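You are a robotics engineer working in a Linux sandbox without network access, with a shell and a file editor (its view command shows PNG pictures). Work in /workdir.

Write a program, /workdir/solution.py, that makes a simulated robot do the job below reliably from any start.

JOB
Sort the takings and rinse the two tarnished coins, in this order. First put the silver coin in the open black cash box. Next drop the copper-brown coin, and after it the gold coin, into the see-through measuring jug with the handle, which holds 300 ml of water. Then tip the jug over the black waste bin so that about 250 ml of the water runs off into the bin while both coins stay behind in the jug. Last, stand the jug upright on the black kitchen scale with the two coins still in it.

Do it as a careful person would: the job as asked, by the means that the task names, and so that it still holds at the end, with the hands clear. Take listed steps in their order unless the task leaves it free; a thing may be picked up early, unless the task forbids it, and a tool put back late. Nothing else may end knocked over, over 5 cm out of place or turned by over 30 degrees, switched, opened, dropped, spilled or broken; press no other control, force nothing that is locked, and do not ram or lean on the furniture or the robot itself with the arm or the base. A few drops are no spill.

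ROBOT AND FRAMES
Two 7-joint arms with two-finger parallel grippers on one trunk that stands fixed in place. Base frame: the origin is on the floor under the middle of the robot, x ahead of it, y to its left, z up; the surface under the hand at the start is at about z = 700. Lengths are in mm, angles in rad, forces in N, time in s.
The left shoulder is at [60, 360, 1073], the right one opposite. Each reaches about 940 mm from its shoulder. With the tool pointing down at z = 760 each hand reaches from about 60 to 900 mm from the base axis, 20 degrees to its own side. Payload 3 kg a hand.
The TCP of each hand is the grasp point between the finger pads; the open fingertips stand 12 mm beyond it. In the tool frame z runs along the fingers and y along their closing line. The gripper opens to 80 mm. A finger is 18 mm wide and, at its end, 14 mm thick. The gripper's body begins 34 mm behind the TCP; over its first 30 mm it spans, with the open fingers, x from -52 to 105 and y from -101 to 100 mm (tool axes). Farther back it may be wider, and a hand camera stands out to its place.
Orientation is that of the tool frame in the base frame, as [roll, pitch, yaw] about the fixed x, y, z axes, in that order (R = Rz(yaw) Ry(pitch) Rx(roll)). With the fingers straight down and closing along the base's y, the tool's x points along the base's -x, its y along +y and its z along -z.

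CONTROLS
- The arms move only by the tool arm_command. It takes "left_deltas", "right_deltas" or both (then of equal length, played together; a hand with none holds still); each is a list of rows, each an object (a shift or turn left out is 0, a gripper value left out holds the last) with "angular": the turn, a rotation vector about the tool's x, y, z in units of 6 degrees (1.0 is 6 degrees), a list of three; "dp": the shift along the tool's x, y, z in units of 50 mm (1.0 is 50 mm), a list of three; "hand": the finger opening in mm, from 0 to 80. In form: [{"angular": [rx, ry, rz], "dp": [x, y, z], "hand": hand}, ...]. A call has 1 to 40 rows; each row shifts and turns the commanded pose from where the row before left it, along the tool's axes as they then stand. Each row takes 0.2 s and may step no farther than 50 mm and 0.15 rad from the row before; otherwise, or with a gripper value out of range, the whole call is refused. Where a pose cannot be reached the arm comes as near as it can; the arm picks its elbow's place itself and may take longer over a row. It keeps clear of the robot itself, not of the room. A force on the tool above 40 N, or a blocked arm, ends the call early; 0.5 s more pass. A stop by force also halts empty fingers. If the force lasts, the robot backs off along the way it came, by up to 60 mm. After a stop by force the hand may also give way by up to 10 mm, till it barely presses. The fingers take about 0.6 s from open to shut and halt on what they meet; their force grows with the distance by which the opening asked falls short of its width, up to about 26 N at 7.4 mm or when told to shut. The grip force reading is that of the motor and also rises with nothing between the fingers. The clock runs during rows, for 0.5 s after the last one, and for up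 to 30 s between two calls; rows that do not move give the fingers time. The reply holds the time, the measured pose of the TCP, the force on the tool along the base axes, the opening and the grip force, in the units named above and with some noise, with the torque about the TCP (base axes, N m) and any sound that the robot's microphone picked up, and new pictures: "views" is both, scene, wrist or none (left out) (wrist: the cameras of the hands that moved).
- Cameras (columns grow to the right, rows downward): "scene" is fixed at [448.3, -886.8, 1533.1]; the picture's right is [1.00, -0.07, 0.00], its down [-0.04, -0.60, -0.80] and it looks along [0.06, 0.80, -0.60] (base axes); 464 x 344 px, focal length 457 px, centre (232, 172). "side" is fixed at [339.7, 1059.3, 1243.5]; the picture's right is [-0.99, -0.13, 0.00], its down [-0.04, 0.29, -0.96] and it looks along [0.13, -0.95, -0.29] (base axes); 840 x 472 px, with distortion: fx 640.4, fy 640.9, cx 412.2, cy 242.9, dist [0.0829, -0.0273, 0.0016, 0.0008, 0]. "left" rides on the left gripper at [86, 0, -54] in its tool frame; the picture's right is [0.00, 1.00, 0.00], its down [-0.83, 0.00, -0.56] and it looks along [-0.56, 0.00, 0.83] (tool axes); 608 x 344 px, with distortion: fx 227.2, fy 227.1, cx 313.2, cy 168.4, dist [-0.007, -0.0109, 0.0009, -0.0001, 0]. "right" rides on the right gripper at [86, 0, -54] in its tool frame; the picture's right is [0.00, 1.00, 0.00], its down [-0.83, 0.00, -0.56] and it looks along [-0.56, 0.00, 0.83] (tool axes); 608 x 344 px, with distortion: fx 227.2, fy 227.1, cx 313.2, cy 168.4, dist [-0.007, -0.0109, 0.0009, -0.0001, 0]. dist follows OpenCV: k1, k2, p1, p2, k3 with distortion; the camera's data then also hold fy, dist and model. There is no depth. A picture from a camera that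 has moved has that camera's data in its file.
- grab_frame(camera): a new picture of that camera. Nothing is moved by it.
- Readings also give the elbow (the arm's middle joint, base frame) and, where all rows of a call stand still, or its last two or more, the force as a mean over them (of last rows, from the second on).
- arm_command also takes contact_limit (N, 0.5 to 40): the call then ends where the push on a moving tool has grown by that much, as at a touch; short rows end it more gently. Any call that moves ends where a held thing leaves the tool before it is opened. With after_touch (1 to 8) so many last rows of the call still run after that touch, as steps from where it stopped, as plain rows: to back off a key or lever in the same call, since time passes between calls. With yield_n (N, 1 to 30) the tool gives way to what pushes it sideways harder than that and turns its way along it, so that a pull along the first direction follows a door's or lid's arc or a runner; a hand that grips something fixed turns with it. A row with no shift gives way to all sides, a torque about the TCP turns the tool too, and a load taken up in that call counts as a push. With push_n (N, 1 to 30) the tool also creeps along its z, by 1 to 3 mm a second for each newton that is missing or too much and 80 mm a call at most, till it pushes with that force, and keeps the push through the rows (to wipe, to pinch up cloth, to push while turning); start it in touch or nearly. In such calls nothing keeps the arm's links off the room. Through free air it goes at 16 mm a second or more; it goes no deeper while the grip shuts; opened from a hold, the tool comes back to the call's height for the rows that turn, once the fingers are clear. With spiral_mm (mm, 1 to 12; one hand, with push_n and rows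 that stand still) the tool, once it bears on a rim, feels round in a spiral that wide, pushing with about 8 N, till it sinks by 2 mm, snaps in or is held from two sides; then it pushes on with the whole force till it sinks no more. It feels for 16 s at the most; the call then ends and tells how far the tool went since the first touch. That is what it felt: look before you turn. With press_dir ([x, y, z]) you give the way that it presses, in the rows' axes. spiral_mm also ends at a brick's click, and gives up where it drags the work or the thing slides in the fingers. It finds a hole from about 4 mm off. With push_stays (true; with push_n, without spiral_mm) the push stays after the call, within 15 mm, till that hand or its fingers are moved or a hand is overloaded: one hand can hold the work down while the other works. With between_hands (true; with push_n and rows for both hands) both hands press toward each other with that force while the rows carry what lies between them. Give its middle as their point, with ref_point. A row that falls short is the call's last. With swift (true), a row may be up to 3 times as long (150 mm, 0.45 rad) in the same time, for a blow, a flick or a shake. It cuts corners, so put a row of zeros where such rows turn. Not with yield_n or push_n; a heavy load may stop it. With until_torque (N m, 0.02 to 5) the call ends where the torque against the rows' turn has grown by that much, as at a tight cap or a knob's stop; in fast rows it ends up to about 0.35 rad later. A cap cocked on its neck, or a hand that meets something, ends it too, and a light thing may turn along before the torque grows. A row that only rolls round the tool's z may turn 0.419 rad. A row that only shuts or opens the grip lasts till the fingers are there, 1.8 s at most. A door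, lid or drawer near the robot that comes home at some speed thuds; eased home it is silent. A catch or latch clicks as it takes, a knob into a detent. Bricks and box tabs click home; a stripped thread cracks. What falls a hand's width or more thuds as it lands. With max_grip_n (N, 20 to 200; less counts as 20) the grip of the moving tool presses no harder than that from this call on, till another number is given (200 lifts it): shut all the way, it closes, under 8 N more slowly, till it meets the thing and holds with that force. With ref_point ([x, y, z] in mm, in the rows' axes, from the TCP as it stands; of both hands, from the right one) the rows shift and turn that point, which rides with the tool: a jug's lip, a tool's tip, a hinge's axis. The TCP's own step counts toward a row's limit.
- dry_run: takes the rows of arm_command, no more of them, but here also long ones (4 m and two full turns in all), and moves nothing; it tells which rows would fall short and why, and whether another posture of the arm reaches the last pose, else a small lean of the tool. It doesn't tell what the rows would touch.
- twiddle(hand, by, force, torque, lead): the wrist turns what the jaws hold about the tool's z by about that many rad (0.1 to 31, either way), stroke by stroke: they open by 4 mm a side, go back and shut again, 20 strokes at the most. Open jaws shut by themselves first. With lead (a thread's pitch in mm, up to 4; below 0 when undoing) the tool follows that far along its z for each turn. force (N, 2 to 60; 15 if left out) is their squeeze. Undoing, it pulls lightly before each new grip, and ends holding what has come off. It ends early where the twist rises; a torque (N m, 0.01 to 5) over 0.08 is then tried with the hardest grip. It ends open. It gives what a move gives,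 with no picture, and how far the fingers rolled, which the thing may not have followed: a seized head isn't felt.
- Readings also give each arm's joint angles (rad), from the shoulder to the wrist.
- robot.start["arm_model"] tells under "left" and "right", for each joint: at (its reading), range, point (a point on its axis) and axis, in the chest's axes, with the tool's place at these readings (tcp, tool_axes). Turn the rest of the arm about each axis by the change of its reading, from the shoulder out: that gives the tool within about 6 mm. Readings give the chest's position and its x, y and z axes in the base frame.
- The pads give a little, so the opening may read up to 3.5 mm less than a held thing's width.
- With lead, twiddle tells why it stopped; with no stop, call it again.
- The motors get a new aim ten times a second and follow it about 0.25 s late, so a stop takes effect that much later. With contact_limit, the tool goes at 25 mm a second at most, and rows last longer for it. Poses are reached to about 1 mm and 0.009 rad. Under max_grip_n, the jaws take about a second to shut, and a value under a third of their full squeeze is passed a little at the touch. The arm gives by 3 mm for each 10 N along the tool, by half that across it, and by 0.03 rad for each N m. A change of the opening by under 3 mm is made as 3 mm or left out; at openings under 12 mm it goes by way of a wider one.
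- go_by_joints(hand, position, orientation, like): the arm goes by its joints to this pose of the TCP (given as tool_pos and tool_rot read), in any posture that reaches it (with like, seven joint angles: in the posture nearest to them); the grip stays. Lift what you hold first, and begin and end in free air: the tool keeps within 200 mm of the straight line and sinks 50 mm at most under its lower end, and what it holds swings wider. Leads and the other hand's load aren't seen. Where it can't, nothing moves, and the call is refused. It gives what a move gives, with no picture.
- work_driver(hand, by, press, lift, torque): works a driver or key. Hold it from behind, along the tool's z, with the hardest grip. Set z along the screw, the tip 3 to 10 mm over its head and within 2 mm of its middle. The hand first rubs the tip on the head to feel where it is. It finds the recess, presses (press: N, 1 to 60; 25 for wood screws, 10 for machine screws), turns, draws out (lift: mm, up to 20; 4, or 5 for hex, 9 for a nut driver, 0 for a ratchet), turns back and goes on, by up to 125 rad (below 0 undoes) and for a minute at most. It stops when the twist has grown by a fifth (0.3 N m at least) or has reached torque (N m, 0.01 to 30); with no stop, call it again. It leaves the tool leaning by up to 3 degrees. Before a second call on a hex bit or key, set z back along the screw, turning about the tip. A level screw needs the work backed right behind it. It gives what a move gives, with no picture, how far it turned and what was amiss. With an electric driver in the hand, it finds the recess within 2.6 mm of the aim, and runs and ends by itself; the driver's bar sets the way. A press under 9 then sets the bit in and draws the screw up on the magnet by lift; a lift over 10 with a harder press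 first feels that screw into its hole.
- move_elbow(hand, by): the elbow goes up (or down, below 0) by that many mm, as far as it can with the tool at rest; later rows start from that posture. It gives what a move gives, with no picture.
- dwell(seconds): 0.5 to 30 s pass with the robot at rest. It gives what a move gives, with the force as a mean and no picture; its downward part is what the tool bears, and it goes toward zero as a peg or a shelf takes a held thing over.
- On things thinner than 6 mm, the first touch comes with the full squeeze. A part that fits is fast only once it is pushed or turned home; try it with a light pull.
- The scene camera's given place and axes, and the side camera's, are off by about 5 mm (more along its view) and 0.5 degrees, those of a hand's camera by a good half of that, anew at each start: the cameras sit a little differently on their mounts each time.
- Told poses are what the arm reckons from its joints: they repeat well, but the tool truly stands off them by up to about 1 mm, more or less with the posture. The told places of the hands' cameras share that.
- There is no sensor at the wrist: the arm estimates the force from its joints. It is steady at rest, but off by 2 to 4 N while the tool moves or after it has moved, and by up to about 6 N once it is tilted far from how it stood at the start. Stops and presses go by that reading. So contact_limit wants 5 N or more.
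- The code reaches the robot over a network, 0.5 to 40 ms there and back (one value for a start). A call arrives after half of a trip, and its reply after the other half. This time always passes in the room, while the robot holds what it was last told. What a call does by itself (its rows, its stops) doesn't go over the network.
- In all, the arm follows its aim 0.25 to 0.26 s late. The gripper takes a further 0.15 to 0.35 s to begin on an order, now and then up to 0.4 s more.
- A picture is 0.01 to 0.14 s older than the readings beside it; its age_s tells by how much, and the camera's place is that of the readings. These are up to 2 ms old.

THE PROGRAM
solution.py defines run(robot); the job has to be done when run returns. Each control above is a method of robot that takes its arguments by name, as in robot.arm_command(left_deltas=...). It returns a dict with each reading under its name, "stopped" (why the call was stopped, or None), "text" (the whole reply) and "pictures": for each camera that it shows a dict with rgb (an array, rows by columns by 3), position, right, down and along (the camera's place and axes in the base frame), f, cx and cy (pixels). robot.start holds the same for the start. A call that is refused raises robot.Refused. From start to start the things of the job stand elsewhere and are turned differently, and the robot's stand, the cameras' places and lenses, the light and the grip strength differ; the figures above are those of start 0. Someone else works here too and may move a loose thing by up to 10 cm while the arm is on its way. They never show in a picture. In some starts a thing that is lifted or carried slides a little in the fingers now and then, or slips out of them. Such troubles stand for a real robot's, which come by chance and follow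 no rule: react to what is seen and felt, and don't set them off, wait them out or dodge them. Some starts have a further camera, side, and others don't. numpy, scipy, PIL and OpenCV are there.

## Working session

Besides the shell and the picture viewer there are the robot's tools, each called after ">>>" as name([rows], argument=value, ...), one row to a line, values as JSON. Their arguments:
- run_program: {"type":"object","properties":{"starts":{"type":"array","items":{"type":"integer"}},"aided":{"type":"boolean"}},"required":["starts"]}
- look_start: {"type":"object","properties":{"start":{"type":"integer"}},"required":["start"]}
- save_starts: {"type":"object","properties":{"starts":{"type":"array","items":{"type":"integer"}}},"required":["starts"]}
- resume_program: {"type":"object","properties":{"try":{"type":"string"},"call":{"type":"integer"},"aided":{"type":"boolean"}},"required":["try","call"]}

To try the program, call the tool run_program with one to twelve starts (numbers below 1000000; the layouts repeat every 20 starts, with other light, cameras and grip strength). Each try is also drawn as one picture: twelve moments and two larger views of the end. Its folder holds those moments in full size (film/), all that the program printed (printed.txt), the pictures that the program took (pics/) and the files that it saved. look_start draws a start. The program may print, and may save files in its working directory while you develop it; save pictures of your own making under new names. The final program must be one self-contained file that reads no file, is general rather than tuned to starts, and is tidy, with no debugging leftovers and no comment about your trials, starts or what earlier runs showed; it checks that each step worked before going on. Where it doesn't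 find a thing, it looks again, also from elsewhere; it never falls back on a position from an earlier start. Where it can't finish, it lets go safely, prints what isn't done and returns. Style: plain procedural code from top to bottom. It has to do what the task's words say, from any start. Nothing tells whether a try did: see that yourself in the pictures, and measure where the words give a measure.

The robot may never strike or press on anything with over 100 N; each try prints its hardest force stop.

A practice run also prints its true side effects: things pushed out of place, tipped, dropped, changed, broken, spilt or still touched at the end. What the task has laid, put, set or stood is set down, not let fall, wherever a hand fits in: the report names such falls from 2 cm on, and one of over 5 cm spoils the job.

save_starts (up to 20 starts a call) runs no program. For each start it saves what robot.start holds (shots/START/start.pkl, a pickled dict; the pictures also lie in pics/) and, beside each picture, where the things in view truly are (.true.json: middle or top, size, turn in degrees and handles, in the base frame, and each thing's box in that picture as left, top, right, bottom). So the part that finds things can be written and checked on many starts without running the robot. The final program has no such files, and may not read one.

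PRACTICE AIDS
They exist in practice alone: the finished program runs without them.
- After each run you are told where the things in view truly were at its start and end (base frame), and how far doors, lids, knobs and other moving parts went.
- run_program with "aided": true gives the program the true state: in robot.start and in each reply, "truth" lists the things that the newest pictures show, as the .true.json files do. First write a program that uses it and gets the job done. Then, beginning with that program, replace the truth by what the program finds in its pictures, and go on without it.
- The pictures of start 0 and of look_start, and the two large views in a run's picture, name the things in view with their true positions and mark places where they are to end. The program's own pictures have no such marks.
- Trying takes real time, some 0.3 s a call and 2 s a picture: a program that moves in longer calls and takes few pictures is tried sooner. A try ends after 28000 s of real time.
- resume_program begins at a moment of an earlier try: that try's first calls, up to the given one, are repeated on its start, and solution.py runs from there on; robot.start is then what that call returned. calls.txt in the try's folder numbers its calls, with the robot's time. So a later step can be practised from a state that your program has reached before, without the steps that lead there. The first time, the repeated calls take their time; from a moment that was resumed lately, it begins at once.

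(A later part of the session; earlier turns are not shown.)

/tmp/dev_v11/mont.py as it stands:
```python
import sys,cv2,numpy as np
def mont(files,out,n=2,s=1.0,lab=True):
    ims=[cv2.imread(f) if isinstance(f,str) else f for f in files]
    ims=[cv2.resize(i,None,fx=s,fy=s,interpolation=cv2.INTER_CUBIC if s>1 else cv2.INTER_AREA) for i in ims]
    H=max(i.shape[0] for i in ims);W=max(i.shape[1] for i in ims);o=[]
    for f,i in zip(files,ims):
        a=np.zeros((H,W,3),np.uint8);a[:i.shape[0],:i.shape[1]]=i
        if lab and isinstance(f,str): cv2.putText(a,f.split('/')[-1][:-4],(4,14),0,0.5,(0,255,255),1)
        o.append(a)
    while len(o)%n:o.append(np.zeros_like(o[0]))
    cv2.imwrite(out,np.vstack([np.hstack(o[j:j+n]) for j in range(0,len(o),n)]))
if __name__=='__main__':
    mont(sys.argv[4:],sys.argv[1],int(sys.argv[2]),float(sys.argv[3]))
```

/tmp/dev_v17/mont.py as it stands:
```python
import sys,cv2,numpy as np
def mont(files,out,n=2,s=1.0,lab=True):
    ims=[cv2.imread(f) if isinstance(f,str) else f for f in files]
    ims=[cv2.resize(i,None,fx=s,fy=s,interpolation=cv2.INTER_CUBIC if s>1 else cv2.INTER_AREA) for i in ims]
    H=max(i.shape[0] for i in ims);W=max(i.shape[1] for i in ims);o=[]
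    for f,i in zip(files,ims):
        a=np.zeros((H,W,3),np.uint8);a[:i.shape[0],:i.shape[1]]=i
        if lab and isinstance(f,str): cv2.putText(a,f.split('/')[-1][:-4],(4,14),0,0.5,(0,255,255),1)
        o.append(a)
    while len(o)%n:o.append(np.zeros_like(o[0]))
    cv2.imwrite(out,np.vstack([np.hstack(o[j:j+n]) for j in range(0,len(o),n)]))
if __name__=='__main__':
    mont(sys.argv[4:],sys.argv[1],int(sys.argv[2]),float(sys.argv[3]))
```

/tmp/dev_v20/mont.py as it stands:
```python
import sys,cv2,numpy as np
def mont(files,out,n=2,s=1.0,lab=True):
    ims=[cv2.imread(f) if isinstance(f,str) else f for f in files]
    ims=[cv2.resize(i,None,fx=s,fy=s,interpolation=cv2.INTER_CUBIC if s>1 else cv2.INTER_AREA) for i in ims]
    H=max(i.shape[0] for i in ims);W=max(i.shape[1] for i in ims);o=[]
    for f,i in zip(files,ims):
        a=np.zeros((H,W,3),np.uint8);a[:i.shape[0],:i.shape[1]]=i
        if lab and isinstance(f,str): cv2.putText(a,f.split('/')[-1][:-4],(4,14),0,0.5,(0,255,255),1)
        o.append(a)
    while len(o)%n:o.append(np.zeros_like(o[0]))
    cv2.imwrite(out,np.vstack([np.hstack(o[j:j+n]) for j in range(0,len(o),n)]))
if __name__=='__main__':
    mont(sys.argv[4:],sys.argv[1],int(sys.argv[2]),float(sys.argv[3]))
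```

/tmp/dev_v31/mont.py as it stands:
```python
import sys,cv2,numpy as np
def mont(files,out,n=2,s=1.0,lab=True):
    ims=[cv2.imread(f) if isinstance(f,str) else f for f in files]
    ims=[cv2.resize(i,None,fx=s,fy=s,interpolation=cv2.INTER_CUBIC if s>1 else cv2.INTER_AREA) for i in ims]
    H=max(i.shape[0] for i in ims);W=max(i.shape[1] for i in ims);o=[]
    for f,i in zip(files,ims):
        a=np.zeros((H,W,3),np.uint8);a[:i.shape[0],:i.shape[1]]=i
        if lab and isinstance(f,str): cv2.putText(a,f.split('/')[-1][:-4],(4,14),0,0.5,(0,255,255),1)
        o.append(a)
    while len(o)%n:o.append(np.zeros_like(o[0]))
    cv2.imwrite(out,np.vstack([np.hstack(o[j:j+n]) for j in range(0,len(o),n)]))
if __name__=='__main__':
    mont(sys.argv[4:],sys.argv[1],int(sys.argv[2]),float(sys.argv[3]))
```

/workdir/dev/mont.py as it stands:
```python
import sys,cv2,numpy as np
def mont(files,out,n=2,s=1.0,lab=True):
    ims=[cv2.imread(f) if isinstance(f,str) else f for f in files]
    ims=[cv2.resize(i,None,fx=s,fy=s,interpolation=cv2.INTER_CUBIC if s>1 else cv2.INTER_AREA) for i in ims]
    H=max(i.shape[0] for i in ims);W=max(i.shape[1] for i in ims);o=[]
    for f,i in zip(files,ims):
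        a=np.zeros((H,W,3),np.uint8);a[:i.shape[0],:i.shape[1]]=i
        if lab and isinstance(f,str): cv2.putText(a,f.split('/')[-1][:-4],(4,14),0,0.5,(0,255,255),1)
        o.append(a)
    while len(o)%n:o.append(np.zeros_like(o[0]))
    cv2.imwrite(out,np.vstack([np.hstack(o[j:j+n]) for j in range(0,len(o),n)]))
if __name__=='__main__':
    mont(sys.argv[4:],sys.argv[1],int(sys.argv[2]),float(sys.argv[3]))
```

View /workdir/v/fin.png

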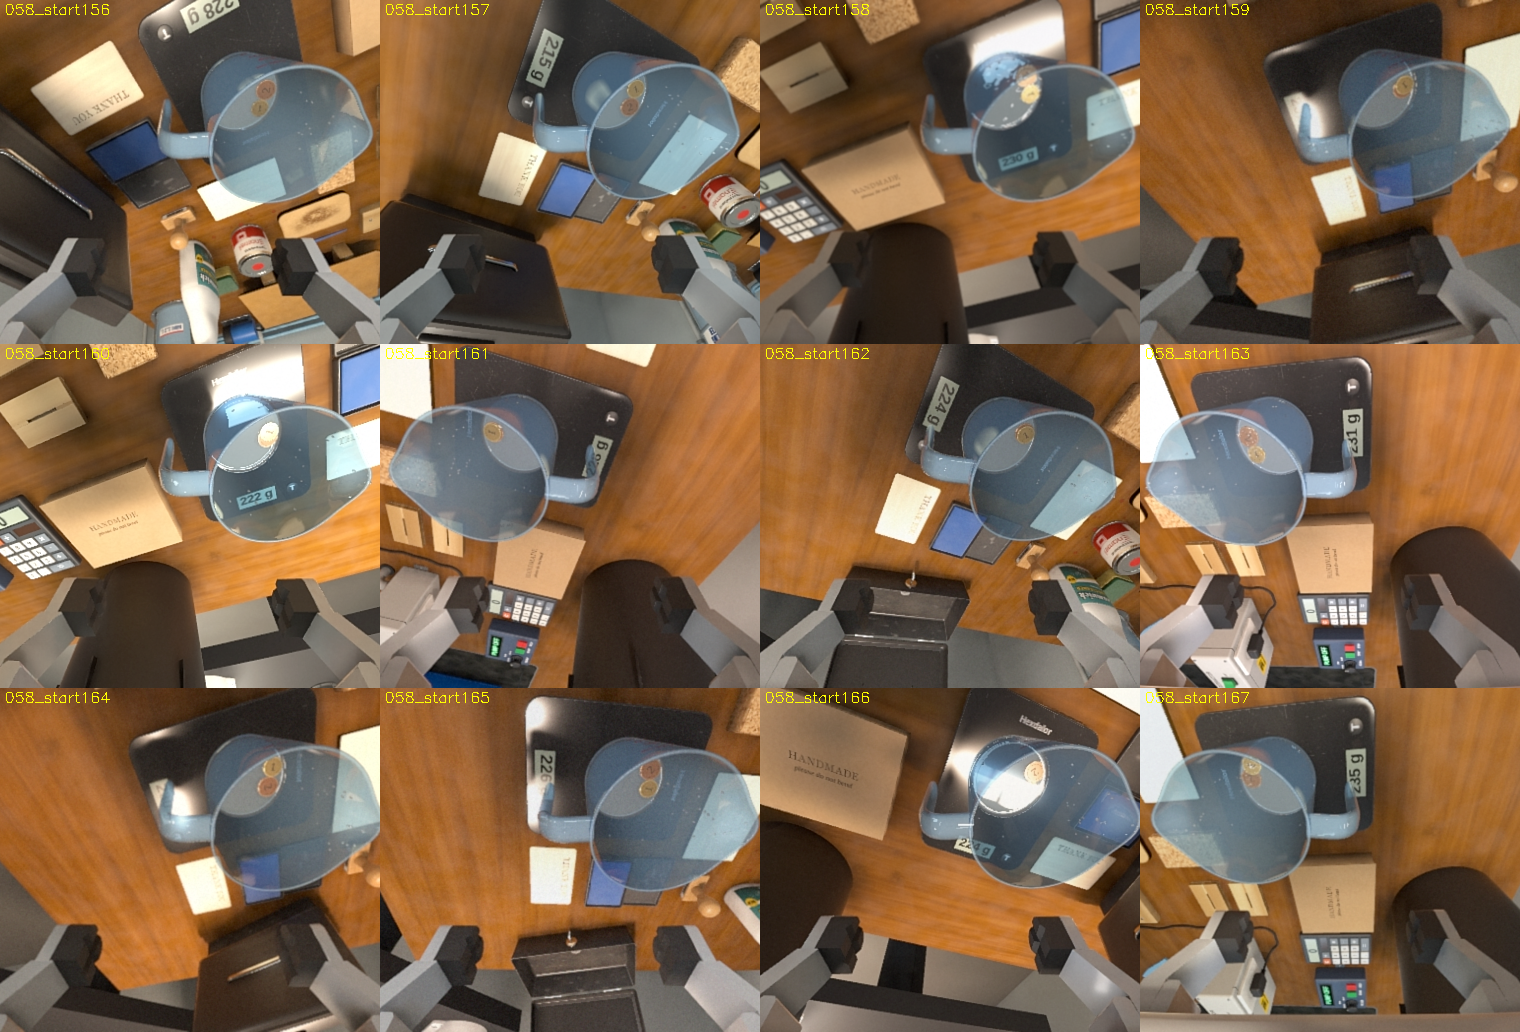

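```bash
cd /workdir/dev; python3 - <<'EOF'
import glob,re,cv2,numpy as np
from mont import mont
for d in sorted(glob.glob('/workdir/runs/049_*')+glob.glob('/workdir/runs/058_*')):
    s=''.join({'grab_frame':'G','arm_command':'a','dwell':'D','move_elbow':'e'}.get(l.split()[-1],'J') for l in open(d+'/calls.txt'))
    parts=s.split('D')
    pin=[len(re.findall(r'GGGa+Ga+Ga{6,}',p)) for p in parts[:3]]
    slip=[len(re.findall(r'GGGa+Ga+Ga{6,}(?:GGGa*)?e?a+G(?!G)',p)) for p in parts[:3]]
    print(d[-3:],len(s),'touches per coin',pin,'look after loss',slip, 'dwells',s.count('D'))
d='/workdir/runs/058_start162/pics/'
fs=sorted([p for p in glob.glob(d+'*.png') if re.search('left|right',p.split('/')[-1])],key=lambda p:int(p.split('/')[-1].split('_')[0]))
fs=[f for f in fs if f.split('_')[-1]==fs[-1].split('_')[-1]][-4:]
mont([cv2.resize(cv2.imread(f)[20:230,250:520],None,fx=2,fy=2,interpolation=cv2.INTER_CUBIC) for f in fs[-3:]],'/workdir/v/a.png',3)
EOF
```

```text
144 152 touches per coin [1, 2, 0] look after loss [0, 1, 0] dwells 3
145 167 touches per coin [1, 1, 1] look after loss [0, 0, 0] dwells 4
146 144 touches per coin [1, 1, 1] look after loss [0, 0, 0] dwells 4
147 187 touches per coin [2, 3, 1] look after loss [1, 1, 1] dwells 3
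148 135 touches per coin [1, 1, 1] look after loss [0, 0, 0] dwells 4
149 133 touches per coin [1, 1, 1] look after loss [0, 0, 0] dwells 4
150 141 touches per coin [1, 1, 1] look after loss [0, 0, 0] dwells 4
151 137 touches per coin [1, 1, 1] look after loss [0, 0, 0] dwells 4
152 201 touches per coin [2, 1, 2] look after loss [1, 0, 1] dwells 5
153 138 touches per coin [1, 1, 1] look after loss [0, 0, 0] dwells 4
154 138 touches per coin [1, 1, 1] look after loss [0, 0, 0] dwells 4
155 153 touches per coin [1, 1, 1] look after loss [0, 0, 0] dwells 4
156 182 touches per coin [2, 1, 1] look after loss [1, 0, 0] dwells 4
157 173 touches per coin [1, 1, 1] look after loss [0, 0, 0] dwells 4
158 138 touches per coin [1, 1, 1] look after loss [0, 0, 0] dwells 4
159 137 touches per coin [1, 2, 0] look after loss [0, 1, 0] dwells 3
160 132 touches per coin [1, 1, 1] look after loss [0, 0, 1] dwells 3
161 160 touches per coin [1, 2, 1] look after loss [0, 1, 0] dwells 4
162 146 touches per coin [1, 1, 1] look after loss [0, 0, 0] dwells 4
163 134 touches per coin [1, 1, 1] look after loss [0, 0, 0] dwells 4
164 142 touches per coin [1, 1, 1] look after loss [0, 0, 0] dwells 4
165 137 touches per coin [1, 1, 1] look after loss [0, 0, 0] dwells 4
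166 141 touches per coin [1, 1, 1] look after loss [0, 0, 0] dwells 4
167 144 touches per coin [1, 1, 1] look after loss [0, 0, 0] dwells 4
```

View /workdir/v/a.png

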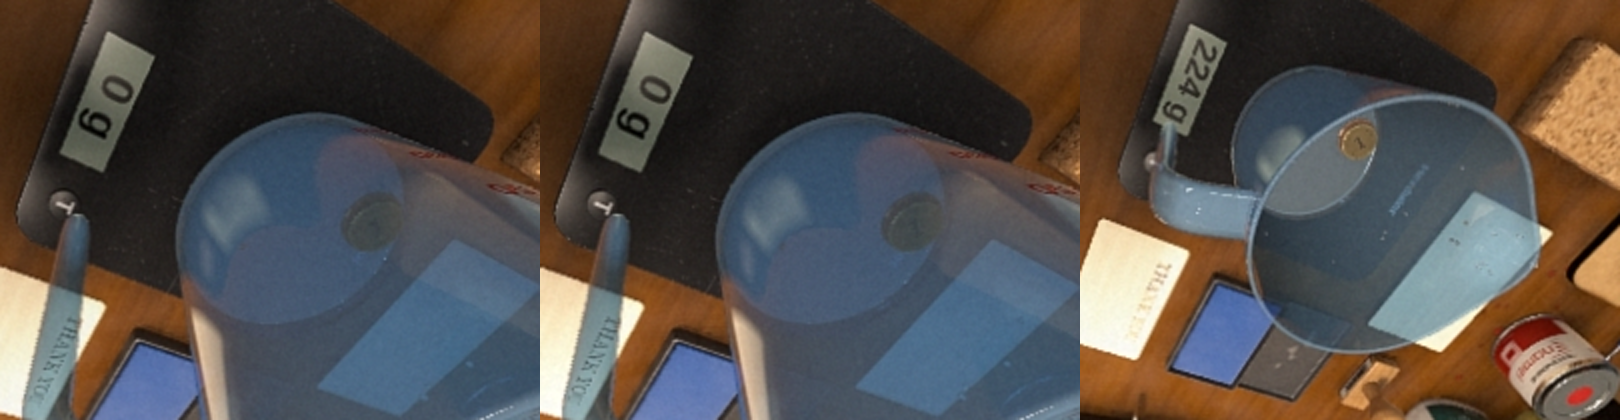

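```bash
cd /workdir && cmp solution.py /tmp/final_v49.py && echo same && python3 -m py_compile solution.py && wc -l solution.py && grep -nE "open\(|DEV|DBG|truth|pickle" solution.py | head
```

```text
same
1629 solution.py
```

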